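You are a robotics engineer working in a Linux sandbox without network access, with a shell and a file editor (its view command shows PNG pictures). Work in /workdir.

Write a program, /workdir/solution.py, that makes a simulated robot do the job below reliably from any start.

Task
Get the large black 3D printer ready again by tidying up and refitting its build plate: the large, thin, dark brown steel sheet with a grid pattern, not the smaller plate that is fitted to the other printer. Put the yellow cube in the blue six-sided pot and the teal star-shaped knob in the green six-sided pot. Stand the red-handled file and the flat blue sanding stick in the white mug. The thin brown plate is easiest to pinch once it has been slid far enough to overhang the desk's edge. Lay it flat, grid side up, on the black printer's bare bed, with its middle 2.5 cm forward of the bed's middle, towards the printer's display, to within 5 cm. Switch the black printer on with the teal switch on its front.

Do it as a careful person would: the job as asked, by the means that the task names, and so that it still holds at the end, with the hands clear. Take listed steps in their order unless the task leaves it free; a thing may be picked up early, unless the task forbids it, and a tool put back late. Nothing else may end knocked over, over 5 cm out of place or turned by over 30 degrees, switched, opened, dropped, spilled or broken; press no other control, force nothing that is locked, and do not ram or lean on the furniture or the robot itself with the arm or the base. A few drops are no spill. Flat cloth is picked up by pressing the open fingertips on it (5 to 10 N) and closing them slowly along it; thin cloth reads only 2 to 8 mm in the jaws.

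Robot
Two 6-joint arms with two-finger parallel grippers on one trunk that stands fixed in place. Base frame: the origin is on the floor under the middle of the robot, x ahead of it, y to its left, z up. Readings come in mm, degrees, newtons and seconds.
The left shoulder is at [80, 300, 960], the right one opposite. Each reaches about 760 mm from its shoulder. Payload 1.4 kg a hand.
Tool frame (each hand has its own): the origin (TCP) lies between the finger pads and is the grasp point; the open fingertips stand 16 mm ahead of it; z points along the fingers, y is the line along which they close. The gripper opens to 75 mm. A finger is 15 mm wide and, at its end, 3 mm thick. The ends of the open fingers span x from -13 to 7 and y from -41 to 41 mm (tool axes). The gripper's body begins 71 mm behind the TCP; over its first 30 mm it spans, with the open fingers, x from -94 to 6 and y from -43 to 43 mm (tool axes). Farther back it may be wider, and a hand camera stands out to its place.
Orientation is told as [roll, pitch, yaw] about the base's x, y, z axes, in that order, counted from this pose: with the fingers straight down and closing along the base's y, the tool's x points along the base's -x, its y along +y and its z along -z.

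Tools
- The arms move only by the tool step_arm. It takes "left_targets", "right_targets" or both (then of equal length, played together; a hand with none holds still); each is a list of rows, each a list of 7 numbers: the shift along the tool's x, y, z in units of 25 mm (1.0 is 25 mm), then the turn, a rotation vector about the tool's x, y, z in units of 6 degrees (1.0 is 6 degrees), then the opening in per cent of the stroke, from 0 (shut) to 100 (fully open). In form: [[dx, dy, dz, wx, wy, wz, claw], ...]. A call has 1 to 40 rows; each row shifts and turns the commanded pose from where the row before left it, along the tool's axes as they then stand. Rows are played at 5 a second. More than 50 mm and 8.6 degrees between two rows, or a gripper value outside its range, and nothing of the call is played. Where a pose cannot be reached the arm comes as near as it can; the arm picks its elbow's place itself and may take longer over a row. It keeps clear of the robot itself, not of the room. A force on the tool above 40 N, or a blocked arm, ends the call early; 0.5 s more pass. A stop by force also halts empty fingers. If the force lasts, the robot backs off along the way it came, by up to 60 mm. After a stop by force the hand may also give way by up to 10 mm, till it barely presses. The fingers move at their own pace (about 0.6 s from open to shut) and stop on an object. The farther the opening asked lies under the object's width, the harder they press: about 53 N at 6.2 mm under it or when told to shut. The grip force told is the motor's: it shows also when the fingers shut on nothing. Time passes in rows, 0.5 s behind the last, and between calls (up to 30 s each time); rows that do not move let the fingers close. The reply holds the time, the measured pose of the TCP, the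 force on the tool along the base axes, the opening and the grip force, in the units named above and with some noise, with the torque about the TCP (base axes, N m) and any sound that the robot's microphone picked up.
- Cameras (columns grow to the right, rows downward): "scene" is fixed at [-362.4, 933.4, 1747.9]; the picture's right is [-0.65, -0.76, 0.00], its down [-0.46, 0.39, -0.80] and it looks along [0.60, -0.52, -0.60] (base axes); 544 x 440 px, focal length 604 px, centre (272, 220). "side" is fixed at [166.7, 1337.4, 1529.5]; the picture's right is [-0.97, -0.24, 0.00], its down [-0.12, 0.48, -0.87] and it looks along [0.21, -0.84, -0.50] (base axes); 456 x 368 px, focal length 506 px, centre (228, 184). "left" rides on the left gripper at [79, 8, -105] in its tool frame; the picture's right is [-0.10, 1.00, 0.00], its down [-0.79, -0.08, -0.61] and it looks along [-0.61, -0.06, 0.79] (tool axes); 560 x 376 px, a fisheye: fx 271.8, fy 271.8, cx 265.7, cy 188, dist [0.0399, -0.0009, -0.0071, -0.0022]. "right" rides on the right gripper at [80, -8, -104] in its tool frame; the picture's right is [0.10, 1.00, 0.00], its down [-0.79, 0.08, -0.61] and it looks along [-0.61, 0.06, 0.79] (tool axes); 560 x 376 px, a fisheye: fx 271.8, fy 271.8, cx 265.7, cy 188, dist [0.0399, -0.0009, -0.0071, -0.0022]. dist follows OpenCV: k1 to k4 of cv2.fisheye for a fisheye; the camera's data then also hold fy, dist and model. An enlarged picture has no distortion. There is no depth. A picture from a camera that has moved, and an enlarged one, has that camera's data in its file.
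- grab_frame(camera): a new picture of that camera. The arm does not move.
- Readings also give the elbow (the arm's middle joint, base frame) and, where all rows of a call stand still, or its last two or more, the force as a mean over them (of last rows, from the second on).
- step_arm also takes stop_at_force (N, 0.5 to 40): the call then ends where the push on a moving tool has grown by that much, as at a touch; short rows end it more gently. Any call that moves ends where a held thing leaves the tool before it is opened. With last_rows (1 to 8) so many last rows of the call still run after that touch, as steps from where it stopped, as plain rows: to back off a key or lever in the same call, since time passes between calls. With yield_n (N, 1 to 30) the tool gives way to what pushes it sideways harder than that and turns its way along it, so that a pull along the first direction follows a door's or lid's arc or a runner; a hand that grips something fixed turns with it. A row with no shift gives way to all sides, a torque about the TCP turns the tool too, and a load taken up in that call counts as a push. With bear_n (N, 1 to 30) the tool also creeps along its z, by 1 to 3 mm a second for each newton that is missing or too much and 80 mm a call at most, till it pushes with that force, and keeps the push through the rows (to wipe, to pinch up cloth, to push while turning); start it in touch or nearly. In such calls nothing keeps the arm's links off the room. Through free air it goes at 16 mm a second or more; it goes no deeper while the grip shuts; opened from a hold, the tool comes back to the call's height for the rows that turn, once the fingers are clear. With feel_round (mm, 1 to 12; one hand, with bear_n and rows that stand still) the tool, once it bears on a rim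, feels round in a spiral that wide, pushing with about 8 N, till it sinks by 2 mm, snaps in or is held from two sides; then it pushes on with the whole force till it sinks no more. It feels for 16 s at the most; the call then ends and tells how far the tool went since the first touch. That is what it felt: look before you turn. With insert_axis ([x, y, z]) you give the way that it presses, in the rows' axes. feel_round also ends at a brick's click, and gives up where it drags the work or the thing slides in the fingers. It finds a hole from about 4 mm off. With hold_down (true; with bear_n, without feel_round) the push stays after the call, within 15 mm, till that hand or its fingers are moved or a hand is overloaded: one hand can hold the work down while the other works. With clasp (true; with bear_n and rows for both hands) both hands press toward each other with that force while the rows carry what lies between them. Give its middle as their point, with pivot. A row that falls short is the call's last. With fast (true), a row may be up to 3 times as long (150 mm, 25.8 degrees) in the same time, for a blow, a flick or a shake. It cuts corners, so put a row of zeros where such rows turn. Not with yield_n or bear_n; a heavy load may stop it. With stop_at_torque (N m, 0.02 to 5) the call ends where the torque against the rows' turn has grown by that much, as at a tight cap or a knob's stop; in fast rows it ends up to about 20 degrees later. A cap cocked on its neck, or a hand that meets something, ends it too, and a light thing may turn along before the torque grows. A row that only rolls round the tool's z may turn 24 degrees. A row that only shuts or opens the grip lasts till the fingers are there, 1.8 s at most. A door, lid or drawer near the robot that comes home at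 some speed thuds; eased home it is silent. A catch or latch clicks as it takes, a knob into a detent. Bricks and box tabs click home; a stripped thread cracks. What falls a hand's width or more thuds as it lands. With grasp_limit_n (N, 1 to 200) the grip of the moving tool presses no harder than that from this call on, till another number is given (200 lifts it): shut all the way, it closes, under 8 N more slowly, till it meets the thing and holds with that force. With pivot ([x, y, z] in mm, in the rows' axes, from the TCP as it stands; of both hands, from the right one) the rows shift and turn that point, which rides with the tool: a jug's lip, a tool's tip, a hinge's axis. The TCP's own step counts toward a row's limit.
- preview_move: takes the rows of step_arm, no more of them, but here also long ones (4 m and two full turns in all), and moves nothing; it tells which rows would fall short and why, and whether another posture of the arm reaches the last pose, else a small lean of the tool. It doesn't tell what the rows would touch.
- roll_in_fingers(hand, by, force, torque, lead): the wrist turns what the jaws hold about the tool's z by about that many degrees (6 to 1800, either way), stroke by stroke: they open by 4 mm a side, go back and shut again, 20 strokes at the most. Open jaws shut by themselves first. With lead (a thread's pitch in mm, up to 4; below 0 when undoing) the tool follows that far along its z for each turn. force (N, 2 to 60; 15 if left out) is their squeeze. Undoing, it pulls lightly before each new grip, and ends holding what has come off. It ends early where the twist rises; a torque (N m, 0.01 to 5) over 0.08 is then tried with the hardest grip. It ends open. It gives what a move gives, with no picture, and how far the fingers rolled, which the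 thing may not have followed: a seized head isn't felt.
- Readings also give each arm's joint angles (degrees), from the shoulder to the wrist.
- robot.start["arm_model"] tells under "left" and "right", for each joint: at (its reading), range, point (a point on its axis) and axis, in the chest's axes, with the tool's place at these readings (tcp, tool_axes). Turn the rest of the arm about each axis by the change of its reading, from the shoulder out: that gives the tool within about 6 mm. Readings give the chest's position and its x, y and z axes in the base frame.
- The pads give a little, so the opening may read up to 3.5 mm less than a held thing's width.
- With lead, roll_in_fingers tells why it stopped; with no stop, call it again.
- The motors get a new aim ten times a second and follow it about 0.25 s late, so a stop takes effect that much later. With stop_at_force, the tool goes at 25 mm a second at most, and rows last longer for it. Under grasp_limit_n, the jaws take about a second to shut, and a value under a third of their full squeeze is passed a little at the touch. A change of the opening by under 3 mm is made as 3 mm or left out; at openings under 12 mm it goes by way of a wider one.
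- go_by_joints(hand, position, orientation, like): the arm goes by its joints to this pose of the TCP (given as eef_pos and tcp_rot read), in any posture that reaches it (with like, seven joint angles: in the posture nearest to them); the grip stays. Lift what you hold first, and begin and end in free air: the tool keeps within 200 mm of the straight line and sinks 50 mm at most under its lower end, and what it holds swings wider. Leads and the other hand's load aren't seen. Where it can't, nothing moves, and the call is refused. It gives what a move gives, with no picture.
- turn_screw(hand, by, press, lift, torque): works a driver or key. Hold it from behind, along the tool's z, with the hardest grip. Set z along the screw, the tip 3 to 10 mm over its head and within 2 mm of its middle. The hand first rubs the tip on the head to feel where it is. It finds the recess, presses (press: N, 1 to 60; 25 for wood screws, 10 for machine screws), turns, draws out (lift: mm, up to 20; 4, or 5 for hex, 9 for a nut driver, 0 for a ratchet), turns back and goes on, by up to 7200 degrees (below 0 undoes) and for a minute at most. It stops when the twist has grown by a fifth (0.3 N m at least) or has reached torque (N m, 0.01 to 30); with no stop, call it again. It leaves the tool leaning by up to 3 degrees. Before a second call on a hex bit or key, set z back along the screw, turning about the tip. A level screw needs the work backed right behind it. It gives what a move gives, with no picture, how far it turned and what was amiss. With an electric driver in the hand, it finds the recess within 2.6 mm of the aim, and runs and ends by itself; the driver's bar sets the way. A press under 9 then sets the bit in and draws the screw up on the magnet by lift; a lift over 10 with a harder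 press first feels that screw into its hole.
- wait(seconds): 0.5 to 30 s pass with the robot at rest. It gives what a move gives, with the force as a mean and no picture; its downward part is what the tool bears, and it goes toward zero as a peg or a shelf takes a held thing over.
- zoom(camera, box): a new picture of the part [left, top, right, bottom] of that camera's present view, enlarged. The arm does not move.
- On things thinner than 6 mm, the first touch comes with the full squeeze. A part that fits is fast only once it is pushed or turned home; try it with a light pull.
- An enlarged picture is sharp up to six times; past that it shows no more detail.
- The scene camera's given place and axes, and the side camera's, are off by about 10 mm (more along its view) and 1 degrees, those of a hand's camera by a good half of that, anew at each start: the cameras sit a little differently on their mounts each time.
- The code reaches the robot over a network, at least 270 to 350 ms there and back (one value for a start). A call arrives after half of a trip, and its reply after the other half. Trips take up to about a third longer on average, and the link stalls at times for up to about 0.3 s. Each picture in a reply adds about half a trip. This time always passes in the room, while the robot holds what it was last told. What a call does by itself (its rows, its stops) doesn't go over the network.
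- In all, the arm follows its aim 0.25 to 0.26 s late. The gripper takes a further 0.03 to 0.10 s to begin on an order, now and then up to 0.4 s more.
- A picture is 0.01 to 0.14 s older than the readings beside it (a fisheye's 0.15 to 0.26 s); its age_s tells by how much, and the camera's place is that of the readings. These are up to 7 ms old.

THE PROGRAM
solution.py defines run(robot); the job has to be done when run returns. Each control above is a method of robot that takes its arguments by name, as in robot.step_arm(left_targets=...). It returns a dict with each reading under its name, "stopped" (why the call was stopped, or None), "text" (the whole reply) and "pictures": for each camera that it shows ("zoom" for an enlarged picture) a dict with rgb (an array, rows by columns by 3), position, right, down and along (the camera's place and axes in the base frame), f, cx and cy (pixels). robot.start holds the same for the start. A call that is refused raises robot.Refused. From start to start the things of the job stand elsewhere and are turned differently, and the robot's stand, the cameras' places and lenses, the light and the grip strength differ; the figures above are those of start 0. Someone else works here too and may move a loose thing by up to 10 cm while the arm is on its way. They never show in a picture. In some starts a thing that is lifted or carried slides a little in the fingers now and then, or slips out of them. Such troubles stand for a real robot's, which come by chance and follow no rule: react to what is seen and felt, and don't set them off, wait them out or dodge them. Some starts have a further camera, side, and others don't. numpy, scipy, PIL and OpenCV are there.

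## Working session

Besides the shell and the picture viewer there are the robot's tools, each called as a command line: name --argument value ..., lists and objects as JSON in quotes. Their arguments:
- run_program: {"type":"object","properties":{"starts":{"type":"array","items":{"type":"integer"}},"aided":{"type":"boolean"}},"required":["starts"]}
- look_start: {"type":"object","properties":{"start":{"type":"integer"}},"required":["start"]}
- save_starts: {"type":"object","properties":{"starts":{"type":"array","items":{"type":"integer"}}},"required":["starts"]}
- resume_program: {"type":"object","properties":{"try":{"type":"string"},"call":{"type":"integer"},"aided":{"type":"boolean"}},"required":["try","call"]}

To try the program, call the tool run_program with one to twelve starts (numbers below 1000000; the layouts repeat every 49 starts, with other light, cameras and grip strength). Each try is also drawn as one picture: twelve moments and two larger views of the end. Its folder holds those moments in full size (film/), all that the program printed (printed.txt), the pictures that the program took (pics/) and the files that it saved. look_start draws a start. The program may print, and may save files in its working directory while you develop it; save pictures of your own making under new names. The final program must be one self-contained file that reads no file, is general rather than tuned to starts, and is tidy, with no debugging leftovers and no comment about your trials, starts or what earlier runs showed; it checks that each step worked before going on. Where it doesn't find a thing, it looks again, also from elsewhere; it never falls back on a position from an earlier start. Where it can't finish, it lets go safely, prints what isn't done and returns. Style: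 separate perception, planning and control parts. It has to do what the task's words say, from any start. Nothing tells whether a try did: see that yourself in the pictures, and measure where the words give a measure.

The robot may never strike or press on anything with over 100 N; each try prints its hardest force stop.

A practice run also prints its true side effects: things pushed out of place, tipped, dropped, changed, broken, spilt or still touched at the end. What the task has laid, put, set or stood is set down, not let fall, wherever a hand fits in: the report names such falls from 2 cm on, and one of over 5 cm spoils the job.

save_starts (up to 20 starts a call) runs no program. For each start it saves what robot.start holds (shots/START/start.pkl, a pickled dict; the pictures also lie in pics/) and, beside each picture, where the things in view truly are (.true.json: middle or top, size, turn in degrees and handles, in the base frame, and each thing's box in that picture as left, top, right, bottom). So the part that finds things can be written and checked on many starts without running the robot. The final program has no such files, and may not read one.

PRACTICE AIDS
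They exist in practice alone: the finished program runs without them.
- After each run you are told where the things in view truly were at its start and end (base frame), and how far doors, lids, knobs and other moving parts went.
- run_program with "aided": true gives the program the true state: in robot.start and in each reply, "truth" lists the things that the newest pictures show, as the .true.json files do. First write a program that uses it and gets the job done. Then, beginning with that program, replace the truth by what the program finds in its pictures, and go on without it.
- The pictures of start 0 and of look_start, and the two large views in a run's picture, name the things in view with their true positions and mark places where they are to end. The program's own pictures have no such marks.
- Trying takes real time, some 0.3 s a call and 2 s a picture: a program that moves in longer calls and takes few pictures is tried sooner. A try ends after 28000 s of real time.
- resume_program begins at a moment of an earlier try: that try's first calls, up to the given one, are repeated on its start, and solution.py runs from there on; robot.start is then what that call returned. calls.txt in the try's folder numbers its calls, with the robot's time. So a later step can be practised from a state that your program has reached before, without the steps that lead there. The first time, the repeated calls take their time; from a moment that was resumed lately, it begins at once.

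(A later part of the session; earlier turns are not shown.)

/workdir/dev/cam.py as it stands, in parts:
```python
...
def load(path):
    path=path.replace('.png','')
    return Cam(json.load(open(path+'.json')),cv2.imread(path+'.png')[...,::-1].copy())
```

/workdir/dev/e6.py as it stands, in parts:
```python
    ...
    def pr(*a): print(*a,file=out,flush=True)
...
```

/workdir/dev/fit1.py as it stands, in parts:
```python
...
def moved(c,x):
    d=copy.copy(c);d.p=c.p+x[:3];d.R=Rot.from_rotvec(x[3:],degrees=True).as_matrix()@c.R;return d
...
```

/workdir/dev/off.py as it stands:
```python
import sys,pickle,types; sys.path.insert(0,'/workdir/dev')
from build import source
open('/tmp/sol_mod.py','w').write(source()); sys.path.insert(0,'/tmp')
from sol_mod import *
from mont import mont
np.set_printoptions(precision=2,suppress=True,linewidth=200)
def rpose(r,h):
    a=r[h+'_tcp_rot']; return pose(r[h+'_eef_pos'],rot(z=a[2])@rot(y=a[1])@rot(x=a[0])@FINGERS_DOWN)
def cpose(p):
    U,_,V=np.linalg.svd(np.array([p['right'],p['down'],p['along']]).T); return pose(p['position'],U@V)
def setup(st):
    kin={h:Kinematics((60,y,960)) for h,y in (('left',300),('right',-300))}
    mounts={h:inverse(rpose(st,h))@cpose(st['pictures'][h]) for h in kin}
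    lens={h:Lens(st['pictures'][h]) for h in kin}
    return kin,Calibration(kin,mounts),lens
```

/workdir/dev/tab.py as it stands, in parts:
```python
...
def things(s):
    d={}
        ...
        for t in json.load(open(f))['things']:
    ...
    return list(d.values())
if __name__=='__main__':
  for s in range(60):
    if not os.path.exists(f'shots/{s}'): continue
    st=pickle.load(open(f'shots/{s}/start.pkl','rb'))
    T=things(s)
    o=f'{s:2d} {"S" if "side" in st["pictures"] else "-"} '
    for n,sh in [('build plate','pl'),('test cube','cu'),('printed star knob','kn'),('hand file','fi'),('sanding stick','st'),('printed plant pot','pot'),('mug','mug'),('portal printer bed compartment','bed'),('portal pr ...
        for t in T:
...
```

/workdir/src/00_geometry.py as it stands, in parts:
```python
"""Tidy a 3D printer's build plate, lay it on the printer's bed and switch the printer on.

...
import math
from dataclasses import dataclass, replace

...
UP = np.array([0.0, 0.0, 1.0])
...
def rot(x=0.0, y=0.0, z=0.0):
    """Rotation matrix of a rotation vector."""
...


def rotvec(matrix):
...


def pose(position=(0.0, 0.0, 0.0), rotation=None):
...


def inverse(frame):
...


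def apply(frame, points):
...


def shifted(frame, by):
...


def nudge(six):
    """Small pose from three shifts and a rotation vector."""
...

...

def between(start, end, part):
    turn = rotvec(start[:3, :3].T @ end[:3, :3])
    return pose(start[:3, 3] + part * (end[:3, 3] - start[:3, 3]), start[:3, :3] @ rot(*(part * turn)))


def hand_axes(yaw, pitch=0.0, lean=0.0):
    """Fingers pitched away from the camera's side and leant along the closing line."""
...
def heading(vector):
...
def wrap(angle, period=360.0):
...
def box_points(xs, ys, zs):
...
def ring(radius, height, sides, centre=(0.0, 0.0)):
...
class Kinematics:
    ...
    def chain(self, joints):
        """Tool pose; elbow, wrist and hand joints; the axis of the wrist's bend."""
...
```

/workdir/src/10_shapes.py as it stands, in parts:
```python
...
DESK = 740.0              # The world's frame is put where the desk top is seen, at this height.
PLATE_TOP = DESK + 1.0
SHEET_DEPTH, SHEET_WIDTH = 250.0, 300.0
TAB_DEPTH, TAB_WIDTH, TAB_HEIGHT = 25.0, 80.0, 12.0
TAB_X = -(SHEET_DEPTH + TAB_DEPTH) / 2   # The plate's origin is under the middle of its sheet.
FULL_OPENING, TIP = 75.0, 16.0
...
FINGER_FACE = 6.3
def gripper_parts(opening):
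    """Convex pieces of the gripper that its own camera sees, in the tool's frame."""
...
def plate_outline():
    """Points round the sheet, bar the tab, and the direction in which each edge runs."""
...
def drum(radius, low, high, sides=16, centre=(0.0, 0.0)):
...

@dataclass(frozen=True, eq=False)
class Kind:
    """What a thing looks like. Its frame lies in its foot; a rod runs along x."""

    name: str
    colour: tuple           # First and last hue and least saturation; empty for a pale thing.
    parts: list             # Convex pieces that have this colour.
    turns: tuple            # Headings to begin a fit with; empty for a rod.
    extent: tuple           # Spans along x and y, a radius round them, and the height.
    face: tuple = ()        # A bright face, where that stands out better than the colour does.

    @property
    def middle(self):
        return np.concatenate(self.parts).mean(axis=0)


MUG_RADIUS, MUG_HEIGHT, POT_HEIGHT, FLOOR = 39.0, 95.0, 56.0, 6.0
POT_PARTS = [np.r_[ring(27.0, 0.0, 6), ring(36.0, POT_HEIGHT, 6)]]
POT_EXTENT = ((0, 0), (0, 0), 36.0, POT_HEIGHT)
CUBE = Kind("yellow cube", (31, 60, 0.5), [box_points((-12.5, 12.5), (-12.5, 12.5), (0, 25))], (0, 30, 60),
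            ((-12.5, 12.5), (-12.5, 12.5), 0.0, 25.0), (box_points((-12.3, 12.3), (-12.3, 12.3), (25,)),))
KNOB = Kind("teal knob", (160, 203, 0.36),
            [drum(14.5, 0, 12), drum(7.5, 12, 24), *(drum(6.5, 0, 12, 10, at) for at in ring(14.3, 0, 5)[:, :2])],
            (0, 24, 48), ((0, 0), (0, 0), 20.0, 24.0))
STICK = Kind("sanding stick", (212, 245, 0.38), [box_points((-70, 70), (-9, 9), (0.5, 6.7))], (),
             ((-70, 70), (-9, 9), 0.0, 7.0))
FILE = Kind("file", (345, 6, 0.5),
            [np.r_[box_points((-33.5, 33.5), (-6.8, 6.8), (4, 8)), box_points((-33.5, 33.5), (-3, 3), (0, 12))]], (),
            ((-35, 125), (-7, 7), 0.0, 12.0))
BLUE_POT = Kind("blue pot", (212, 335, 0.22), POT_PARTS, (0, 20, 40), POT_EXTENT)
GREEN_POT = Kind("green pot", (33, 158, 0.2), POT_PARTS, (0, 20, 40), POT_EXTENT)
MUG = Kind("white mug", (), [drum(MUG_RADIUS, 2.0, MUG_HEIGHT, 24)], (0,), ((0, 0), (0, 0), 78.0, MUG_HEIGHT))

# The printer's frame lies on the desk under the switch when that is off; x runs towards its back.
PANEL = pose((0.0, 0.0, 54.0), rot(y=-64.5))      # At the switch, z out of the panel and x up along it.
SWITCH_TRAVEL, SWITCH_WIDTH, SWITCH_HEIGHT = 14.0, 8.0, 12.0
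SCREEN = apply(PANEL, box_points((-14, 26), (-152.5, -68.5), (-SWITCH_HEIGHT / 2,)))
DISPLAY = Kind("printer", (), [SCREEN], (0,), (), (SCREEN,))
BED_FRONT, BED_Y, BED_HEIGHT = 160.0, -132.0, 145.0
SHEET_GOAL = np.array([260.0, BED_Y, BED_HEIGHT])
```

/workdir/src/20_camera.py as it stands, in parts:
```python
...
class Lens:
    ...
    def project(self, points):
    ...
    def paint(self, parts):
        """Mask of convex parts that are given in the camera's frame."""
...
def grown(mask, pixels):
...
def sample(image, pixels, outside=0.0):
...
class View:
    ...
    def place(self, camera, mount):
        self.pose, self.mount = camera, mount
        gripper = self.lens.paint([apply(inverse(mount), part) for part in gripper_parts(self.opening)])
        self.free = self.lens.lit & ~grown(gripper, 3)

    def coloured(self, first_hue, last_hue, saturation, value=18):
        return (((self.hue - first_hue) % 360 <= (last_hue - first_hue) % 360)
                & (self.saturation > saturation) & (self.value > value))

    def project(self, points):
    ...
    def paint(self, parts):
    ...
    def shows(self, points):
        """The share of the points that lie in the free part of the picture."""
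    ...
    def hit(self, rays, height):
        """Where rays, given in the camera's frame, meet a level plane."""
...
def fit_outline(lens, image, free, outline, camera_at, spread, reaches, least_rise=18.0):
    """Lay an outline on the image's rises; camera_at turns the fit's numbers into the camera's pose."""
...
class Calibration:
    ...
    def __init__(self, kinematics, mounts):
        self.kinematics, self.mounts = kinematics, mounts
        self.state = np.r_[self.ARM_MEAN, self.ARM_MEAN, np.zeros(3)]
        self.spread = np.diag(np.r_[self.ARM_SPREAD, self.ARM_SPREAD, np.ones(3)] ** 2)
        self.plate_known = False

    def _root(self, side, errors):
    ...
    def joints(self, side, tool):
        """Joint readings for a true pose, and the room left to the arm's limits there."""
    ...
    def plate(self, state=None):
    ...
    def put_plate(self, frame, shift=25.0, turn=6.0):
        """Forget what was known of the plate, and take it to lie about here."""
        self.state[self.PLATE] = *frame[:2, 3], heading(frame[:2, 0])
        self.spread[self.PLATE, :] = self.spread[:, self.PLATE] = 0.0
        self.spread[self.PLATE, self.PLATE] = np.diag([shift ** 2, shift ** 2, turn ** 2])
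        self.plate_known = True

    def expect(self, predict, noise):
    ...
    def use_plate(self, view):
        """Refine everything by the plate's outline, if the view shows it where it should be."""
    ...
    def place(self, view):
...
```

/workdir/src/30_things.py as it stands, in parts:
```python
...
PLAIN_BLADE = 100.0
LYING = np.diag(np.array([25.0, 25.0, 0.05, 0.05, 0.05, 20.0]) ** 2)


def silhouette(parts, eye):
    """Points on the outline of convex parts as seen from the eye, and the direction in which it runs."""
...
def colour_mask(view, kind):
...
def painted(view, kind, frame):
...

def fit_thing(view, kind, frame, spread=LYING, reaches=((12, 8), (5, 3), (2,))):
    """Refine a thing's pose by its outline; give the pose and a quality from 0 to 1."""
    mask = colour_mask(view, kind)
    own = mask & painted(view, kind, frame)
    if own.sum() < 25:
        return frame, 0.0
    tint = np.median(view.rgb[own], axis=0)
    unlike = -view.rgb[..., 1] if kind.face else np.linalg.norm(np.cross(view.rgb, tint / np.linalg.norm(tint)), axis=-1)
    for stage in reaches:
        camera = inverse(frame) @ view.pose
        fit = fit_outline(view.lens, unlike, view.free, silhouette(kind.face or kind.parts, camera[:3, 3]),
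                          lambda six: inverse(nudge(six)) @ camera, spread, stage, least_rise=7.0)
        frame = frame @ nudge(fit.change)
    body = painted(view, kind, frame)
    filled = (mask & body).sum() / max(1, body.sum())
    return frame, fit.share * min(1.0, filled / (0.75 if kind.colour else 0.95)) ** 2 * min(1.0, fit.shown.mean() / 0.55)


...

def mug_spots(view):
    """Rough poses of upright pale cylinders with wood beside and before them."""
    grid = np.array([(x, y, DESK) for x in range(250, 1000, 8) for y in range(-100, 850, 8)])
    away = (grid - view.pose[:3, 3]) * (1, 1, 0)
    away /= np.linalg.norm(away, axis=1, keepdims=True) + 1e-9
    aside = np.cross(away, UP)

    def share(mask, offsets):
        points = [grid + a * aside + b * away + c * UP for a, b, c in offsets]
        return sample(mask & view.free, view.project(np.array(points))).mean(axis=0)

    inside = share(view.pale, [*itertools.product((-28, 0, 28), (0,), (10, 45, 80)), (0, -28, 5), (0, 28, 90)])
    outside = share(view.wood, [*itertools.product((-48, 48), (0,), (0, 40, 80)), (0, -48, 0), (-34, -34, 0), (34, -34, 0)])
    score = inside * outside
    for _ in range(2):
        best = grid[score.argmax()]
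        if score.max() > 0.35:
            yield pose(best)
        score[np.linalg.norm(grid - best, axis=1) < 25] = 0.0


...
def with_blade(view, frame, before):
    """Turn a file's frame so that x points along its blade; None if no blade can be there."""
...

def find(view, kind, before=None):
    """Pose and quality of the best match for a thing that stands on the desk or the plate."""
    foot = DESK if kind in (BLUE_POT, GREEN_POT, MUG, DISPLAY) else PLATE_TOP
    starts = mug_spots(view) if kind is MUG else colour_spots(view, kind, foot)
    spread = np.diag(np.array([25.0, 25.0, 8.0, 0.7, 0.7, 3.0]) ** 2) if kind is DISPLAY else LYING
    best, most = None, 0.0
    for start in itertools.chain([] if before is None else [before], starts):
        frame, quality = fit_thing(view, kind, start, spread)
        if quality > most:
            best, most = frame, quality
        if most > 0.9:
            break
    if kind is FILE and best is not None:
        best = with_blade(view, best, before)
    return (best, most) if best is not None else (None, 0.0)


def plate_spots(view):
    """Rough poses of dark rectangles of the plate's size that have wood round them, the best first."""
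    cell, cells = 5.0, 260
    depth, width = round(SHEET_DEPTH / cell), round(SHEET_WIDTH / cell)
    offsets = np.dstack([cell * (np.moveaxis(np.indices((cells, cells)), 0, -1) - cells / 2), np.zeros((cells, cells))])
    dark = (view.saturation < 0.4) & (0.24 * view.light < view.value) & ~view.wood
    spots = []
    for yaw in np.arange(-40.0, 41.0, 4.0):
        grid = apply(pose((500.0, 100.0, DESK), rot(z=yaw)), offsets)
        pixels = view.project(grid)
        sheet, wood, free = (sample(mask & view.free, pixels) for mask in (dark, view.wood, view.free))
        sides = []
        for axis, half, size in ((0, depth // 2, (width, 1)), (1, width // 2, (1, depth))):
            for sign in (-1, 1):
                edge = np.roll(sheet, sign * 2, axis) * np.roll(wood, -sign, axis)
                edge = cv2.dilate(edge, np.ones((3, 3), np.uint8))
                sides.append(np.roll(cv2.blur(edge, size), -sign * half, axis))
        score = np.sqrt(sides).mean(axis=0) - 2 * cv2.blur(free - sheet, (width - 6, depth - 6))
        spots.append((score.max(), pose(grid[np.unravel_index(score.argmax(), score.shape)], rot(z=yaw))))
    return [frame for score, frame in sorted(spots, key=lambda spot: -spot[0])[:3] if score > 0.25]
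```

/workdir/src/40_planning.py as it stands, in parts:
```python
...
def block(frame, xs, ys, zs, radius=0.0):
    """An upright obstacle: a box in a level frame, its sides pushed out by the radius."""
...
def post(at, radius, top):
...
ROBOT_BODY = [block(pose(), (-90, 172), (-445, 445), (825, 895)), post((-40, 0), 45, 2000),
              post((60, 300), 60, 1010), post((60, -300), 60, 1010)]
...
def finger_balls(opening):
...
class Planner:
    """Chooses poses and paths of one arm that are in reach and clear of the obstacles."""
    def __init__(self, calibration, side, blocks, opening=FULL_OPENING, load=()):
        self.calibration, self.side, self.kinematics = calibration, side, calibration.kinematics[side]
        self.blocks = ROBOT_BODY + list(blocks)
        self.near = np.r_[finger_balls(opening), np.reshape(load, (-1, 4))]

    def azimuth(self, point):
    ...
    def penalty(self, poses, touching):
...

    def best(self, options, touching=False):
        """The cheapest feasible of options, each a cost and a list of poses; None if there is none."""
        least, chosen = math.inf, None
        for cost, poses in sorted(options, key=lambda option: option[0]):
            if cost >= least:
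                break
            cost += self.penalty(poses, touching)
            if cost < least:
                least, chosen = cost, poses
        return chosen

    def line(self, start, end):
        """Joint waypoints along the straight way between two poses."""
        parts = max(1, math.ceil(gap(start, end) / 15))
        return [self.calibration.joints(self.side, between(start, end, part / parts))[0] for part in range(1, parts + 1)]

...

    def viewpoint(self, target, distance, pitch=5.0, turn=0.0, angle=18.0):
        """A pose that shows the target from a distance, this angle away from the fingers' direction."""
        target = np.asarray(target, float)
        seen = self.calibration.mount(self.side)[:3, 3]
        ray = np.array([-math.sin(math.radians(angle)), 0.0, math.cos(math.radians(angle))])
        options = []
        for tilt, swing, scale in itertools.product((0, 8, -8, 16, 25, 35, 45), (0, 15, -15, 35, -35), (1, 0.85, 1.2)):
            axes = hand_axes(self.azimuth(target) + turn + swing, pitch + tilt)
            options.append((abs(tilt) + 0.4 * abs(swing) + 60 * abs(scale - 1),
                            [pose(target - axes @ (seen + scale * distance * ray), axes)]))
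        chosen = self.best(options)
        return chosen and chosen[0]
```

```bash
cd /workdir && python3 - <<'E'
s=open('src/10_shapes.py').read()
a=s.index('@dataclass(frozen=True, eq=False)')
s=s[:a]+'''@dataclass(frozen=True, eq=False)
class Kind:
    """What a thing looks like. Its frame lies in its foot; a rod runs along x."""

    name: str
    colour: tuple           # First and last hue and least saturation; empty for a pale thing.
    parts: list             # Convex pieces that have this colour.
    turns: tuple            # Headings to begin a fit with; empty for a rod.
    height: float = 0.0
    radius: float = 0.0     # Round the span below, which together make its footprint.
    span: tuple = (0.0, 0.0)
    width: float = 0.0      # Between the jaws.
    face: tuple = ()        # Pieces whose outline is fitted, if not all the parts.
    weights: tuple = ()     # A mix of red, green and blue that rises at that outline, if its tint doesn't do.

    @property
    def middle(self):
        return np.concatenate(self.parts).mean(axis=0)

    @property
    def is_rod(self):
        return not self.turns

    @property
    def balls(self):
        """Balls that enclose it, as rows of x, y, z and radius."""
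        radius = self.radius if self.is_rod else self.height / 2 + 3
        return np.array([[x, 0.0, self.height / 2, radius] for x in np.unique(np.linspace(*self.span, 6))])


POT_PARTS, FLOOR = [np.r_[ring(27.0, 0.0, 6), ring(36.0, 56.0, 6)]], 6.0
CUBE = Kind("yellow cube", (31, 60, 0.5), [box_points((-12.5, 12.5), (-12.5, 12.5), (0, 25))], (0, 30, 60),
            height=25.0, radius=16.0, width=25.0,
            face=(box_points((-12.3, 12.3), (-12.3, 12.3), (25,)),), weights=(0, -1, 0))
KNOB = Kind("teal knob", (160, 203, 0.36),
            [drum(14.5, 0, 12), drum(7.5, 12, 24), *(drum(6.5, 0, 12, 10, at) for at in ring(14.3, 0, 5)[:, :2])],
            (0, 24, 48), height=24.0, radius=20.0, width=15.0)
STICK = Kind("sanding stick", (212, 245, 0.38), [box_points((-70, 70), (-9, 9), (0.5, 6.7))], (),
             height=7.0, radius=9.0, span=(-70.0, 70.0), width=18.0)
FILE = Kind("file", (345, 6, 0.5),
            [np.r_[box_points((-33.5, 33.5), (-6.8, 6.8), (3, 9)), box_points((-33.5, 33.5), (-3.8, 3.8), (0, 12))]], (),
            height=12.0, radius=7.0, span=(-35.0, 125.0), width=14.0)
BLUE_POT = Kind("blue pot", (212, 335, 0.22), POT_PARTS, (0, 20, 40), height=56.0, radius=36.0)
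GREEN_POT = Kind("green pot", (33, 158, 0.2), POT_PARTS, (0, 20, 40), height=56.0, radius=36.0)
MUG = Kind("white mug", (), [drum(39.0, 2.0, 95.0, 24)], (0,), height=95.0, radius=39.0, weights=(0, 1.5, -1.5))
MUG_HANDLE_REACH, MUG_HANDLE_TOP = 78.0, 85.0
HOLDERS = {CUBE: BLUE_POT, KNOB: GREEN_POT, FILE: MUG, STICK: MUG}

# The printer's frame lies on the desk under its switch when that is off; x runs towards its back.
PANEL = pose((0.0, 0.0, 54.0), rot(y=-64.5))      # At the switch, with z out of the panel and x up along it.
SWITCH_TRAVEL, SWITCH_WIDTH, SWITCH_HEIGHT = 14.0, 8.0, 12.0
PRINTER = Kind("black printer", (), [apply(PANEL, box_points((-14, 26), (-152.5, -68.5), (-SWITCH_HEIGHT / 2,)))], (0,),
               weights=(0, -1, 0))                # It is known by its pale display.
DESK_EDGE, PRINTER_SIDE, UPRIGHTS_FRONT = -100.0, 48.0, 237.0
BED_FRONT, BED_Y, BED_HEIGHT, SHEET_GOAL_X = 160.0, -132.0, 145.0, 260.0
PRINTER_PANEL = ((-7, 40), (-312, PRINTER_SIDE), (0, 90))
PRINTER_BED = ((BED_FRONT, 415), (-287, 23), (0, BED_HEIGHT))
PRINTER_BOXES = (((30, 425), (-312, PRINTER_SIDE), (0, 98)), ((70, 425), (-225, -40), (0, 115)),
                 ((UPRIGHTS_FRONT, 285), (67, 116), (0, 600)), ((UPRIGHTS_FRONT, 285), (-380, -331), (0, 600)),
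                 ((195, 285), (-400, 135), (425, 600)), ((165, 240), (-305, -220), (395, 500)),
                 ((-40, 180), (-620, -420), (0, 220)), ((400, 600), (130, 365), (0, 240)),
                 ((520, 700), (-800, 1500), (0, 900)))    # Base, rails, frame and head; the spool, drawers and wall.
'''
open('src/10_shapes.py','w').write(s)

s=open('src/30_things.py').read()
a=s.index('def fit_thing'); b=s.index('def mug_spots')
s=s[:a]+'''def fit_thing(view, kind, frame, spread=LYING):
    """Refine a thing's pose by its outline; give the pose and a quality from 0 to 1."""
    mask = colour_mask(view, kind)
    own = mask & painted(view, kind, frame)
    if own.sum() < 25:
        return frame, 0.0
    if kind.weights:
        unlike = view.rgb @ np.float32(kind.weights)
    else:
        tint = np.median(view.rgb[own], axis=0)
        unlike = np.linalg.norm(np.cross(view.rgb, tint / np.linalg.norm(tint)), axis=-1)
    for reaches in ((12, 8), (5, 3), (2,)):
        camera = inverse(frame) @ view.pose
        fit = fit_outline(view.lens, unlike, view.free, silhouette(kind.face or kind.parts, camera[:3, 3]),
                          lambda six: inverse(nudge(six)) @ camera, spread, reaches, least_rise=7.0)
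        frame = frame @ nudge(fit.change)
    body = painted(view, kind, frame)
    filled = (mask & body).sum() / max(1, body.sum())
    quality = fit.share * min(1.0, filled / (0.75 if kind.colour else 0.9)) ** 2 * min(1.0, fit.shown.mean() / 0.5)
    if kind.is_rod:
        end = kind.parts[0][:, 0].max()
        beyond = box_points((-end - 11, -end - 7, end + 7, end + 11), (0,), (kind.height / 2,))
        quality *= 1 - 1.2 * sample(mask, view.project(apply(frame, beyond))).mean()
    return frame, quality


def colour_spots(view, kind, foot):
    """Rough poses of a thing from the patches of its colour."""
    mask = cv2.morphologyEx(colour_mask(view, kind).astype(np.uint8), cv2.MORPH_OPEN, np.ones((3, 3), np.uint8))
    count, labels, stats, _ = cv2.connectedComponentsWithStats(mask)
    for label in range(1, count):
        if stats[label, cv2.CC_STAT_AREA] < 40:
            continue
        hits = view.hit(view.lens.rays[labels == label], foot + kind.middle[2])
        centre = (hits.mean(axis=0) + np.median(hits, axis=0)) / 2
        if kind.is_rod:
            along = np.r_[np.linalg.eigh(np.cov(hits[:, :2].T))[1][:, 1], 0.0]
            half = kind.parts[0][:, 0].max()
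            ends = np.percentile((hits - centre) @ along, (0.5, 99.5)) + (half, -half)
            frames = [pose(centre + end * along, rot(z=heading(along))) @ pose(-kind.middle) for end in ends]
        else:
            frames = [pose(centre, rot(z=turn)) @ pose(-kind.middle) for turn in kind.turns]
        if np.linalg.norm(centre - view.pose[:3, 3]) < 750:
            yield from (frame for frame in frames if 0.3 < len(hits) / max(1, painted(view, kind, frame).sum()) < 2.2)


'''+s[b:]
a=s.index('def find('); b=s.index('def plate_spots')
s=s[:a]+'''def find(view, kind, before=None, within=math.inf):
    """Pose and quality of the best match for a thing that stands on the desk or the plate."""
    starts = mug_spots(view) if kind is MUG else colour_spots(view, kind, PLATE_TOP if kind in HOLDERS else DESK)
    if before is not None:
        starts = itertools.chain([before], (start for start in starts if apart(start, before) < within))
    best, most = None, 0.0
    for start in starts:
        frame, quality = fit_thing(view, kind, start, STANDING_FAST if kind is PRINTER else LYING)
        frame = with_blade(view, frame, before) if kind is FILE else frame
        if frame is not None and quality > most:
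            best, most = frame, quality
        if most > 0.85:
            break
    return best, most


def find_in_hand(view, kind, tool, held):
    """A held rod's pose in the tool's frame; it may have slid along itself or turned between the jaws."""
    pivot = apply(inverse(held), (0.0, 0.0, TIP / 2))
    fits = [fit_thing(view, kind, tool @ held @ pose(pivot, rot(y=turn)) @ pose(-pivot + (slide, 0, 0)), HELD)
            for slide, turn in ((0, 0), (-14, 0), (14, 0), (0, 18), (0, -18))]
    frame, quality = fits[0] if fits[0][1] > 0.75 else max(fits, key=lambda fit: fit[1])
    return inverse(tool) @ frame if quality > 0.45 else held


def shows_inside(view, kind, frame):
    """Whether a thing's colour shows in the mouth of its holder, which stands at the frame."""
    holder = HOLDERS[kind]
    mouth = drum(holder.radius, holder.height, holder.height + 12) if holder is MUG else ring(27.0, holder.height, 16)
    region = view.paint([apply(frame, mouth)])
    return (colour_mask(view, kind) & region).sum() > (0.012 if holder is MUG else 0.05) * region.sum() > 0


def switch_travel(view, printer):
    """How far the teal switch stands from its off position, or None if it does not show."""
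    panel = printer @ PANEL
    camera = inverse(panel) @ view.pose
    rays = view.lens.rays[colour_mask(view, KNOB)] @ camera[:3, :3].T
    hits = camera[:3, 3] + rays * ((1.0 - camera[2, 3]) / np.minimum(rays[:, 2:], -0.01))
    near = hits[(np.abs(hits[:, 0]) < 16) & (np.abs(hits[:, 1] + SWITCH_TRAVEL / 2) < 22)]
    return -float(near[:, 1].mean()) if len(near) > 30 else None


'''+s[b:]
s=s.replace('''LYING = np.diag(np.array([25.0, 25.0, 0.05, 0.05, 0.05, 20.0]) ** 2)
''','''LYING = np.diag(np.array([25.0, 25.0, 0.05, 0.05, 0.05, 20.0]) ** 2)
STANDING_FAST = np.diag(np.array([25.0, 25.0, 2.0, 0.3, 0.3, 2.0]) ** 2)
HELD = np.diag(np.array([8.0, 1.0, 2.0, 1.0, 6.0, 1.5]) ** 2)
''')
s+='''

class Scene:
    """The latest pose of each thing, as the views have shown it."""

    SURE = 0.52

    def __init__(self, calibration):
        self.calibration, self.frames, self.stowed = calibration, {}, set()
        self.plate_on_desk = False

    def take(self, view):
        """Refine the calibration and the view's pose by the plate, and follow the plate if it has moved."""
        calibration = self.calibration
        if self.plate_on_desk and not calibration.use_plate(view):
            if view.shows(apply(calibration.plate(), plate_outline()[0])) > 0.6:
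                self.seek_plate(view)

    def seek_plate(self, view):
        calibration = self.calibration
        kept = calibration.state.copy(), calibration.spread.copy()
        for frame in plate_spots(view):
            calibration.put_plate(frame)
            if calibration.use_plate(view):
                self.plate_on_desk = True
                return True
        calibration.state, calibration.spread = kept
        return False

    def notice(self, kind, views, within=math.inf):
        """Take the best sighting of a thing in the views; tell whether there is one."""
        frame, quality = max((find(view, kind, self.frames.get(kind), within) for view in views), key=lambda seen: seen[1])
        if quality > self.SURE:
            self.frames[kind] = frame
        return quality > self.SURE
'''
open('src/30_things.py','w').write(s)

s=open('src/00_geometry.py').read()
s=s.replace('''def between(start''','''def apart(first, second):
    """Level distance between two poses."""
    return float(np.linalg.norm(first[:2, 3] - second[:2, 3]))


def between(start''')
s=s.replace("import dataclass, replace","import dataclass")
open('src/00_geometry.py','w').write(s)

s=open('src/20_camera.py').read()
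s=s.replace('''        self.plate_known = False
''','').replace('''        self.plate_known = True
''','')
s=s.replace('''        gripper = self.lens.paint([apply(inverse(mount), part) for part in gripper_parts(self.opening)])
        self.free = self.lens.lit & ~grown(gripper, 3)
''','''        gripper = self.lens.paint([apply(inverse(mount), part) for part in gripper_parts(self.opening)])
        self.free = self.lens.lit & ~grown(gripper, 3)

    def hide(self, parts):
        self.free = self.free & ~grown(self.paint(parts), 4)
''')
open('src/20_camera.py','w').write(s)

s=open('src/40_planning.py').read()
a=s.index('    def best('); b=s.index('    def line(')
s=s[:a]+'''    def best(self, options, touching=False, accept=None):
        """The cheapest feasible of options, each a cost and a list of poses; None if there is none."""
        least, chosen = math.inf, None
        for cost, poses in sorted(options, key=lambda option: option[0]):
            if cost >= least:
                break
            cost += self.penalty(poses, touching)
            if cost < least and (accept is None or accept(poses)):
                least, chosen = cost, poses
        return chosen

'''+s[b:]
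s=s.replace("turn=0.0, angle=18.0):","turn=0.0, angle=18.0, asides=(0.0,)):")
a=s.index("        ray = np.array(")
s=s[:a]+'''        options = []
        for tilt, swing, scale, aside in itertools.product((0, 8, -8, 16, 25, 35, 45), (0, 15, -15, 35, -35),
                                                           (1, 0.85, 1.2), asides):
            axes = hand_axes(self.azimuth(target) + turn + swing, pitch + tilt)
            ray = rot(y=-angle) @ rot(x=aside) @ UP
            options.append((abs(tilt) + 0.4 * abs(swing) + 60 * abs(scale - 1),
                            [pose(target - axes @ (seen + scale * distance * ray), axes)]))
        chosen = self.best(options)
        return chosen and chosen[0]


def touching_with(point, axes, at):
    """The pose with these axes whose point, given in the tool's frame, lies at a place."""
    return pose(at - axes @ np.asarray(point, float), axes)


def backed(tool, by):
    return tool @ pose((0.0, 0.0, -by))


def carried(balls, frame):
    return np.c_[apply(frame, balls[:, :3]), balls[:, 3]]
'''
s=s.replace('''        self.blocks = ROBOT_BODY + list(blocks)
        self.near = np.r_[finger_balls(opening), np.reshape(load, (-1, 4))]
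''','''        self.things, self.blocks = list(blocks), ROBOT_BODY + list(blocks)
        self.near = np.r_[finger_balls(opening), np.reshape(load, (-1, 4))]

    def holding(self, opening, load=()):
        return Planner(self.calibration, self.side, self.things, opening, load)
''')
open('src/40_planning.py','w').write(s)
E
cat > src/45_plans.py <<'E'
def obstacles(scene, without=()):
    """Blocks for all that is known to stand on the desk; a guard over what has not been seen yet."""
    blocks = []
    for kind, frame in scene.frames.items():
        if kind in without or kind in scene.stowed:
            continue
        if kind is PRINTER:
            boxes = (PRINTER_PANEL, PRINTER_BED, *PRINTER_BOXES)
            blocks += [block(frame, *box) for box in boxes if box not in without]
        else:
            blocks.append(block(frame, kind.span, (0, 0), (-50, kind.height), kind.radius))
    if MUG in scene.frames and MUG not in without:
        blocks.append(post(scene.frames[MUG][:3, 3], MUG_HANDLE_REACH, DESK + MUG_HANDLE_TOP))
        if scene.stowed & {FILE, STICK}:
            blocks.append(post(scene.frames[MUG][:3, 3], MUG_HANDLE_REACH, DESK + 160))
    if not {BLUE_POT, GREEN_POT, MUG} <= set(scene.frames) and scene.surveying:
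        blocks.append(block(pose(), (200, 950), (-900, 900), (DESK, DESK + 100)))
    if PRINTER not in scene.frames:
        blocks.append(block(pose(), (545, 950), (-900, 20), (DESK, DESK + 600)))
    return blocks


def spread_for(kind):
    """The jaws' opening on the way to a thing."""
    return kind.width + 22.0


def plan_pinch(planner, kind, frame):
    """Poses before and at a shallow pinch of the cube, or of the knob by its hub."""
    azimuth, facing = planner.azimuth(frame[:3, 3]), heading(frame[:2, 0])
    yaws = facing + np.arange(0, 360, 90) if kind is CUBE else azimuth + np.array([0, 25, -25, 50, -50, 90, -90])
    pad, height = ((-3, 0, 10), 19.0) if kind is CUBE else ((-1, 0, 11), 21.0)
    options = []
    for yaw, pitch in itertools.product(yaws, (20, 10, 30, 0, 42, 55)):
        grasp = touching_with(pad, hand_axes(yaw, pitch), apply(frame, (0, 0, height)))
        options.append((0.15 * abs(wrap(yaw - azimuth)) + 0.6 * abs(pitch - 20), [backed(grasp, 55), grasp]))
    return planner.best(options, touching=True)


def plan_drop(planner, pot, held):
    """Poses above and deep in a pot for the small thing that is held."""
    azimuth = planner.azimuth(pot[:3, 3])
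    level = math.degrees(math.atan2(-held[0, 2], -held[2, 2]))
    options = []
    for swing, tilt in itertools.product((0, 20, -20, 45, -45, 80, -80), (0, 10, -10, 20, -20, 32)):
        drop = touching_with(held[:3, 3], hand_axes(azimuth + swing, level + tilt), apply(pot, (0, 0, FLOOR + 15)))
        options.append((0.1 * abs(swing) + abs(tilt), [shifted(drop, 62 * UP), drop]))
    return planner.best(options)


def plan_rod_grasp(planner, kind, frame, accept):
    """Poses before and at a grasp near one end of a rod, its free end on the camera's side."""
    turned = frame @ pose(rotation=rot(z=180))
    holds = ([(frame, 0, 0), (frame, 12, 4), (frame, -14, 4), (frame, 24, 9)] if kind is FILE
             else [(way, x, cost) for way in (frame, turned) for x, cost in ((-52, 0), (-38, 6))])
    options = []
    for (way, x, cost), pitch, lean in itertools.product(holds, (-18, -26, -9, 0, 10, 20), (0, 10, -10, 20, -20)):
        yaw = heading(-way[:2, 0])
        axes = hand_axes(yaw, pitch, lean)
        lowest = (-4, 0, TIP) if pitch <= 0 else (FINGER_FACE, 0, TIP)
        height = (1.5 if kind is FILE else -0.5) + 0.2 * abs(lean)
        grasp = touching_with(lowest, axes, apply(way, (x, 0, height)))
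        effort = 0.5 * abs(pitch + 18) + 2 * abs(lean) + 0.05 * abs(wrap(yaw - planner.azimuth(way[:3, 3])))
        options.append((cost + effort, [backed(grasp, 60), grasp]))
    return planner.best(options, touching=True, accept=lambda poses: accept(rod_in_hand(kind, poses[1], frame)))


def rod_in_hand(kind, tool, frame):
    """A rod's frame in the tool's, with x towards its free end and its sides flat against the jaws."""
    held = inverse(tool) @ frame
    along = held[:3, 0] * (1, 0, 1) * (np.sign(held[0, 0]) if kind is STICK else 1.0)
    along /= np.linalg.norm(along)
    middle = apply(held, (0, 0, kind.height / 2)) * (1, 0, 1)
    axes = np.array([along, (0.0, -1.0, 0.0), np.cross(along, (0.0, -1.0, 0.0))]).T
    return pose(middle, axes) @ pose((0, 0, -kind.height / 2))


def plan_standing(planner, kind, mug, held, crowded):
    """Poses that stand a held rod in the mug: over it, on its floor, and drawn back.

    The first rod is leant to one side, which leaves room for the next on the robot's side of it.
    """
    azimuth, depth = planner.azimuth(mug[:3, 3]), MUG.height - FLOOR
    foot, upright = apply(held, (kind.span[1], 0, kind.height / 2)), 90 - math.degrees(math.atan2(held[2, 0], held[0, 0]))
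    options = []
    for swing, tilt, lean in itertools.product((0, 15, -15, 32, -32, 50, -50), (0, -8, 8, -16, 16, 24),
                                               (0,) if crowded else (13, -13, 0)):
        axes = hand_axes(azimuth + swing, upright + tilt, lean)
        down = axes @ held[:3, 0]
        nearer = min(16.0, 22 - depth / 2 * math.tan(math.radians(abs(tilt)))) if crowded else 0.0
        middle = apply(mug, (0, 0, FLOOR + depth / 2)) - nearer * rot(z=azimuth + swing)[:, 0]
        over, stood = (touching_with(foot, axes, middle + down * rise / down[2]) for rise in (depth / 2 + 18, 2 - depth / 2))
        cost = 0.15 * abs(swing) + 0.8 * abs(tilt) + (12 if not crowded and not lean else 0)
        options.append((cost, [over, stood, shifted(backed(stood, 55), 25 * UP)]))
    return planner.best(options, touching=True)


def plate_balls():
    points = plate_outline()[0][::6]
    return np.c_[points, np.full(len(points), 1.0)]


def tab_grips(yaws=(90, -90)):
    """Costs and tool poses, in the plate's frame, for pinching its tab from above."""
    for yaw, pitch in itertools.product(yaws, (0, 12, -12, 24, -22, 35)):
        lowest = (-4, 0, TIP) if pitch < 0 else (FINGER_FACE, 0, TIP) if pitch else (0, 0, TIP)
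        yield 0.3 * abs(pitch), touching_with(lowest, hand_axes(yaw, pitch), np.array([TAB_X, 0.0, -2.0]))


def at_tab(printer, x, y, height, lean=0.0):
    """The plate's pose when its tab is at this place in the printer's frame, its far edge raised by the lean."""
    return printer @ pose((x, y, height), rot(y=-lean)) @ pose((-TAB_X, 0, 0))


def plan_slide(planner, plate, goal):
    """Poses above and on the tab, and on and above it once the plate has been slid to the goal."""
    options = [(cost, [shifted(plate @ grip, 55 * UP), plate @ grip, between(plate, goal, 0.5) @ grip, goal @ grip,
                       shifted(goal @ grip, 55 * UP)]) for cost, grip in tab_grips()]
    return planner.best(options, touching=True)


def plan_carry(planner, plate, printer):
    """Poses above and on the tab, then those that take the plate up, across, in and down on to the bed.

    Where the arm is too short to lay it level, the plate goes in with its far edge raised, and may end
    short of its goal, but with its middle well over the bed.
    """
    start = apply(inverse(printer) @ plate, (TAB_X, 0, 0))
    front, high = UPRIGHTS_FRONT - 35 - SHEET_DEPTH / 2 + TAB_X, BED_HEIGHT + 22
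    lifted = at_tab(printer, min(start[0], front), start[1], high, 3.0)
    way = [between(shifted(plate, 25 * UP), lifted, part) for part in (0.0, 0.5, 1.0)]
    way += [at_tab(printer, front, y, high, 3.0) for y in ((start[1] + BED_Y) / 2, BED_Y)]
    options = []
    for (cost, grip), short, lean in itertools.product(tab_grips(), (0, 12, 25, 38, 50), (2, 5, 8, 11)):
        x = SHEET_GOAL_X + TAB_X - short
        resting = BED_HEIGHT - (BED_FRONT - x) * math.tan(math.radians(lean))
        last = [at_tab(printer, x, BED_Y, resting + rise, lean) for rise in (20.0, -3.0)]
        options.append((cost + 0.5 * short + 2.5 * lean,
                        [shifted(plate @ grip, 55 * UP), plate @ grip, *(frame @ grip for frame in way + last),
                         shifted(backed(last[1] @ grip, 30), (-12, 0, 0))]))
    return planner.best(options, touching=True)


def plan_handover(left, right, plate, printer):
    """The left hand's slide to a place where the plate overhangs the desk's edge and the right can take it."""
    now = apply(inverse(printer) @ plate, (TAB_X, 0, 0))
    nearest = PRINTER_SIDE + SHEET_WIDTH / 2 + 22
    for overhang, further in itertools.product((20, 45, 0), (0, 30, 70, -10)):
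        goal = at_tab(printer, DESK_EDGE - overhang, min(nearest + further, max(now[1], nearest - 15)), 0.0)
        goal[2, 3] = DESK
        slide = plan_slide(left, plate, goal)
        if slide and plan_carry(right, goal, printer):
            return slide
    return None


def plan_push(planner, plate, printer):
    """Poses that push the plate home on the bed, with a finger against each half of its tab."""
    goal = at_tab(printer, SHEET_GOAL_X + TAB_X, apply(inverse(printer) @ plate, (TAB_X, 0, 0))[1], BED_HEIGHT)
    options = []
    for pitch in (38, 45, 31):
        press = touching_with((-19, 0, 3), hand_axes(0, pitch), np.array([TAB_X - TAB_DEPTH / 2, 0.0, TAB_HEIGHT / 2]))
        before, after = (frame @ shifted(press, (-22, 0, 0)) for frame in (plate, goal))
        options.append((abs(pitch - 38), [shifted(before, 45 * UP), before, goal @ press, after, shifted(after, 45 * UP)]))
    return planner.best(options, touching=True)


def plan_switch(planner, printer, travel, beyond):
    """Poses of the shut fingers off the panel, beside the switch, past its on position, and off again."""
    options = []
    for pitch, swing in itertools.product((42, 50, 35, 58), (0, 12, -12)):
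        axes = hand_axes(heading(printer[:2, 0]) + swing, pitch)
        start, end = SWITCH_WIDTH / 2 + 11 - travel, SWITCH_WIDTH / 2 + 3 - SWITCH_TRAVEL
        places = ((start, 30.0), (start, -2.0), (end - beyond, -2.0), (end + 4, -2.0), (end + 4, 30.0))
        options.append((abs(pitch - 42) + abs(swing),
                        [touching_with((-5, 0, TIP), axes, apply(printer @ PANEL, (-1.0, y, out))) for y, out in places]))
    return planner.best(options, touching=True)
E
python3 - <<'E'
s=open('/workdir/src/30_things.py').read()
s=s.replace("        self.plate_on_desk = False\n","        self.plate_on_desk, self.surveying = False, True\n")
open('/workdir/src/30_things.py','w').write(s)
E
cat > dev/t5.py <<'E'
from off import *
from tab import things
import time,os
os.chdir('/workdir')
def truth_scene(s):
    st=pickle.load(open(f'shots/{s}/start.pkl','rb'));kin,cal,lens=setup(st);cal.state[:]=0;sc=Scene(cal);sc.surveying=False
    pots=[]
    for t in things(s):
        n=t['name'];c=np.array(t.get('centre',(0,0,0)),float);F=pose((c[0],c[1],740),rot(z=t.get('yaw',0)))
        k={'test cube':CUBE,'printed star knob':KNOB,'sanding stick':STICK,'hand file':FILE,'mug':MUG,'portal printer power switch':PRINTER}.get(n)
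        if n=='printed plant pot': pots.append(F)
        if n=='build plate': cal.put_plate(pose((c[0]+12.5,c[1],740)))
        if k is FILE: F=F@pose((-45,0,0))
        if k is MUG: F=F@pose((-19,0,0))
        if k in HOLDERS: F=shifted(F,UP)
        if k: sc.frames[k]=F
    pots.sort(key=lambda F:F[0,3]);sc.frames[BLUE_POT],sc.frames[GREEN_POT]=pots
    return cal,sc
def ang(T):
    z=T[:3,2];y=T[:3,1];yaw=heading(y)-90;l=rot(z=-yaw)@z
    return '%d/%d'%(wrap(yaw),math.degrees(math.atan2(l[0],-l[2])))
if __name__=='__main__':
  for s in range(49):
    cal,sc=truth_scene(s);o=f'{s} ';t=time.time()
    P=lambda side,wo=(),**k:Planner(cal,side,obstacles(sc,wo),**k)
    def m(side,poses): return 'm%d'%min(cal.joints(side,p)[1] for p in poses)
    for k in (CUBE,KNOB):
        g=plan_pinch(P('left',(k,),opening=spread_for(k)),k,sc.frames[k])
        d=g and plan_drop(P('left',(k,HOLDERS[k]),opening=k.width+7),sc.frames[HOLDERS[k]],inverse(g[1])@sc.frames[k])
        o+=(ang(g[1])+'>'+(ang(d[1]) if d else 'NONE') if g else 'NONE')+' ';sc.stowed.add(k)
    for k in (FILE,STICK):
        sc2=Scene(cal);sc2.frames=sc.frames;sc2.stowed=sc.stowed-{FILE};sc2.surveying=False
        mp=Planner(cal,'left',obstacles(sc2,(k,FILE)),k.width)
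        stand=lambda held:plan_standing(mp,k,sc.frames[MUG],held,k is STICK)
        g=plan_rod_grasp(P('left',(k,),opening=spread_for(k)),k,sc.frames[k],stand)
        d=g and stand(rod_in_hand(k,g[1],sc.frames[k]))
        o+=(ang(g[1])+m('left',g)+'>'+ang(d[1])+m('left',d) if g else 'NONE')+' ';sc.stowed.add(k)
    L,R=P('left',opening=50),P('right',opening=50)
    h=plan_handover(L,R,cal.plate(),sc.frames[PRINTER]);pr=sc.frames[PRINTER]
    if h:
        goal=h[3]@inverse(h[1])@cal.plate();c=plan_carry(R,goal,pr);end=c[-2]@inverse(c[1])@goal;e=inverse(pr)@end
        o+='| '+ang(h[1])+m('left',h)+' %d,%d '%tuple(apply(inverse(pr)@goal,(TAB_X,0,0))[:2])+ang(c[1])+m('right',c)+' short %d lean %d '%(260-e[0,3],-rotvec(e)[1])
        p=plan_push(R,pr@pose((e[0,3],-132,145)),pr);o+=ang(p[1]) if p else 'NOPUSH'
    else: o+='| NOHAND'
    w=plan_switch(P('right',(PRINTER_PANEL,),opening=0),pr,0,8);o+=' | '+(ang(w[1]) if w else 'NOSW')
    print(o,'%.1fs'%(time.time()-t))
E
python3 dev/t5.py
```

```text
0 0/20>15/19 -14/20>28/20 90/-9m29>17/81m37 -90/-18m19>17/72m55 | -90/0m45 -120,220 90/0m9 short 0 lean 1 0/38 | 0/42 0.1s
1 0/20>-7/20 -26/20>6/19 90/-9m10>36/81m33 90/-9m14>54/81m15 | -90/0m36 -120,205 90/0m6 short 12 lean 4 0/38 | 0/42 0.2s
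2 0/20>34/20 -4/20>20/20 90/-18m37>7/72m55 -90/-18m22>7/72m52 | -90/0m44 -120,220 90/12m9 short 1 lean 7 0/38 | 0/42 0.1s
3 0/20>5/20 -24/20>15/20 90/-18m17>0/72m53 90/-18m20>0/72m55 | -90/12m16 -120,220 90/-22m8 short 12 lean 1 0/38 | 0/42 0.2s
4 0/20>19/20 -16/20>13/20 90/-18m26>-16/72m52 90/-18m27>47/72m39 | -90/0m38 -120,220 90/24m8 short 39 lean 7 0/38 | 0/42 0.2s
5 0/20>34/19 -2/20>20/19 90/-18m34>6/72m54 -90/-18m25>6/72m52 | -90/0m41 -120,220 90/12m10 short 1 lean 7 0/38 | 0/42 0.1s
6 0/20>6/20 -15/20>19/20 90/-9m25>27/81m42 90/-9m26>27/81m38 | -90/0m29 -120,220 90/0m6 short 39 lean 7 0/38 | 0/42 0.3s
7 0/20>41/20 -3/20>19/20 90/-18m35>11/72m45 -90/-18m23>11/72m53 | -90/0m35 -120,220 90/0m7 short 12 lean 4 0/38 | 0/42 0.1s
8 0/20>34/20 -6/20>20/20 90/-18m37>7/72m40 -90/-18m19>7/72m49 | -90/0m41 -120,220 90/12m10 short 1 lean 7 0/38 | 0/42 0.1s
9 0/20>20/20 -24/20>7/20 90/-18m19>38/72m30 90/-18m22>38/72m43 | -90/0m45 -120,220 90/0m9 short 0 lean 1 0/38 | 0/42 0.1s
10 0/20>33/29 0/19>22/20 90/-9m29>37/81m27 -90/-18m15>37/72m35 | -90/0m35 -120,220 90/12m9 short 27 lean 10 0/38 | 0/42 0.3s
11 0/20>31/20 -11/20>22/20 90/-18m40>19/72m52 -90/-18m24>19/72m50 | -90/0m44 -120,220 90/0m9 short 0 lean 1 0/38 | 0/42 0.1s
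12 0/20>9/20 -26/29>-2/29 90/-18m12>-6/80m27 90/-18m15>-6/80m37 | -90/0m28 -120,220 90/-12m5 short 0 lean 4 0/38 | 0/42 0.2s
13 0/20>6/20 -21/20>4/20 90/-18m21>-2/72m37 90/-18m24>-2/72m46 | -90/0m41 -120,220 90/12m10 short 1 lean 7 0/38 | 0/42 0.1s
14 0/20>36/20 -7/20>28/20 90/-18m38>15/72m55 -90/-18m18>15/72m53 | -90/0m41 -120,220 90/12m10 short 1 lean 7 0/38 | 0/42 0.1s
15 0/20>25/20 -6/20>27/20 90/-9m41>9/81m30 -90/-18m28>9/72m48 | -90/0m40 -120,220 90/0m9 short 0 lean 1 0/38 | 0/42 0.1s
16 0/20>28/20 -9/20>23/20 90/-18m42>17/72m42 -90/-18m26>17/72m41 | -90/0m40 -120,220 90/0m11 short 0 lean 1 0/38 | 0/42 0.1s
17 0/20>24/20 -8/20>26/20 90/-9m38>57/81m36 -90/-18m26>57/72m43 | -90/0m42 -120,220 90/0m9 short 0 lean 1 0/38 | 0/42 0.1s
18 0/20>37/20 -11/20>23/20 90/-18m39>9/72m52 -90/-18m23>9/72m50 | -90/0m40 -120,220 90/0m11 short 0 lean 1 0/38 | 0/42 0.1s
19 0/20>1/19 -25/20>18/19 90/-18m20>27/72m50 -90/-18m14>27/72m45 | -90/0m15 -120,220 90/-22m6 short 0 lean 1 0/38 | NOSW 0.1s
20 0/20>23/20 -6/20>41/39 90/-18m31>2/72m41 90/-18m18>2/72m50 | -90/0m40 -120,220 90/24m8 short 39 lean 7 0/38 | 0/42 0.2s
21 0/20>11/20 -16/20>17/20 90/-18m27>0/72m45 90/-18m28>0/72m53 | -90/0m39 -120,220 90/12m10 short 1 lean 7 0/38 | 0/42 0.1s
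22 0/20>42/20 0/20>34/20 90/-18m37>12/72m50 90/-18m30>12/72m56 | -90/0m37 -120,220 90/0m9 short 0 lean 1 0/38 | 0/42 0.1s
23 0/20>28/19 -6/20>17/20 90/-18m37>30/72m42 -90/-18m20>30/72m57 | -90/0m35 -120,220 90/0m7 short 12 lean 4 0/38 | 0/42 0.1s
24 0/20>40/20 -5/19>29/20 90/-18m41>21/72m49 -90/-18m30>21/72m48 | -90/0m40 -120,220 90/0m9 short 0 lean 1 0/38 | 0/42 0.1s
25 0/20>17/19 -21/20>9/20 90/-18m24>11/72m55 90/-18m26>11/72m54 | -90/0m24 -120,220 90/0m8 short 0 lean 1 0/38 | 0/42 0.1s
26 0/20>0/20 -25/20>7/20 90/-18m14>2/72m22 90/-18m17>2/72m34 | -90/12m16 -120,220 90/-22m8 short 12 lean 1 0/38 | 0/42 0.2s
27 0/20>28/20 -9/20>23/29 90/-18m38>7/72m54 -90/-18m14>7/72m53 | -90/0m35 -120,220 90/0m7 short 12 lean 4 0/38 | 0/42 0.1s
28 0/20>33/20 -8/20>24/20 90/-18m39>11/72m28 -90/-18m17>11/72m39 | -90/0m45 -120,220 90/12m9 short 1 lean 7 0/38 | 0/42 0.1s
29 0/20>29/20 -6/19>28/20 90/-18m42>8/72m48 -90/-18m28>8/72m46 | -90/0m40 -120,220 90/0m9 short 0 lean 1 0/38 | 0/42 0.1s
30 0/20>17/19 -21/20>8/20 90/-18m20>16/72m20 90/-18m23>1/72m24 | -90/0m41 -120,205 90/12m10 short 1 lean 7 0/38 | 0/42 0.1s
31 0/20>21/20 -13/20>17/29 90/-18m32>2/80m28 90/-18m25>2/80m38 | -90/0m35 -120,220 90/12m9 short 27 lean 10 0/38 | 0/42 0.3s
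32 0/20>9/20 -16/20>22/20 90/-18m26>50/72m37 -90/-9m13>68/81m18 | -90/0m35 -120,220 90/0m7 short 12 lean 4 0/38 | 0/42 0.2s
33 0/20>31/20 -8/20>25/20 90/-18m39>38/72m38 -90/-18m16>38/72m56 | -90/0m41 -120,220 90/12m10 short 1 lean 7 0/38 | 0/42 0.1s
34 0/29>-7/29 -27/29>2/29 90/-18m10>18/72m27 90/-18m13>35/72m33 | -90/0m24 -120,215 90/0m7 short 39 lean 7 0/38 | 0/42 0.3s
35 0/20>19/20 -17/20>5/20 90/-18m27>11/72m40 -90/-9m11>11/81m39 | -90/0m28 -120,220 90/-12m5 short 0 lean 4 0/38 | 0/42 0.2s
36 0/20>28/20 -9/20>26/29 90/-18m39>19/72m33 -90/-18m15>19/72m43 | -90/0m41 -120,220 90/12m10 short 1 lean 7 0/38 | 0/42 0.1s
37 0/20>17/20 -14/20>12/20 90/-18m32>1/72m55 -90/-9m17>1/81m36 | -90/0m41 -120,220 90/12m10 short 1 lean 7 0/38 | 0/42 0.2s
38 0/20>15/20 -21/19>24/20 90/-18m24>12/72m44 -90/-18m8>12/72m43 | -90/0m24 -120,220 90/0m8 short 0 lean 1 0/38 | 0/42 0.1s
39 0/20>36/20 -6/19>31/20 90/-18m42>7/72m52 -90/-18m29>7/72m50 | -90/0m40 -120,220 90/0m9 short 0 lean 1 0/38 | 0/42 0.1s
40 0/20>10/20 -22/20>0/20 90/-18m19>4/72m30 90/-9m19>4/81m42 | -90/0m40 -120,220 90/12m10 short 1 lean 7 0/38 | 0/42 0.1s
41 0/20>4/19 -20/20>15/20 90/-9m20>5/81m38 -90/-18m9>5/72m55 | -90/0m40 -120,220 90/0m11 short 0 lean 1 0/38 | 0/42 0.1s
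42 0/20>28/20 -4/20>19/20 90/-18m36>6/72m37 -90/-18m22>53/72m42 | -90/0m41 -120,220 90/12m10 short 1 lean 7 0/38 | 0/42 0.2s
43 0/20>23/20 -14/19>18/20 90/-18m35>12/72m53 -90/-18m20>27/72m53 | -90/0m24 -120,220 90/0m8 short 0 lean 1 0/38 | 0/42 0.1s
44 0/29>9/29 -15/29>-7/50 90/-18m27>-1/80m18 90/-18m17>-1/80m31 | -90/0m34 -120,220 90/12m9 short 27 lean 10 0/38 | 0/42 0.3s
45 0/20>28/20 -5/20>32/20 90/-18m37>17/72m25 -90/-18m20>17/72m36 | -90/0m41 -120,220 90/12m10 short 1 lean 7 0/38 | 0/42 0.1s
46 0/20>28/20 -20/20>17/20 90/-18m26>4/72m53 -90/-18m10>4/72m55 | -90/0m24 -120,220 90/0m8 short 0 lean 1 0/38 | 0/42 0.1s
47 0/20>25/20 -7/20>29/20 90/-9m39>11/81m27 -90/-18m27>11/72m44 | -90/0m41 -120,220 90/0m9 short 0 lean 1 0/38 | 0/42 0.1s
48 0/20>-5/20 -28/20>0/20 90/-18m10>-9/72m42 90/-9m11>-9/81m39 | -90/0m34 -120,220 90/0m7 short 12 lean 4 0/38 | 0/42 0.1s
```

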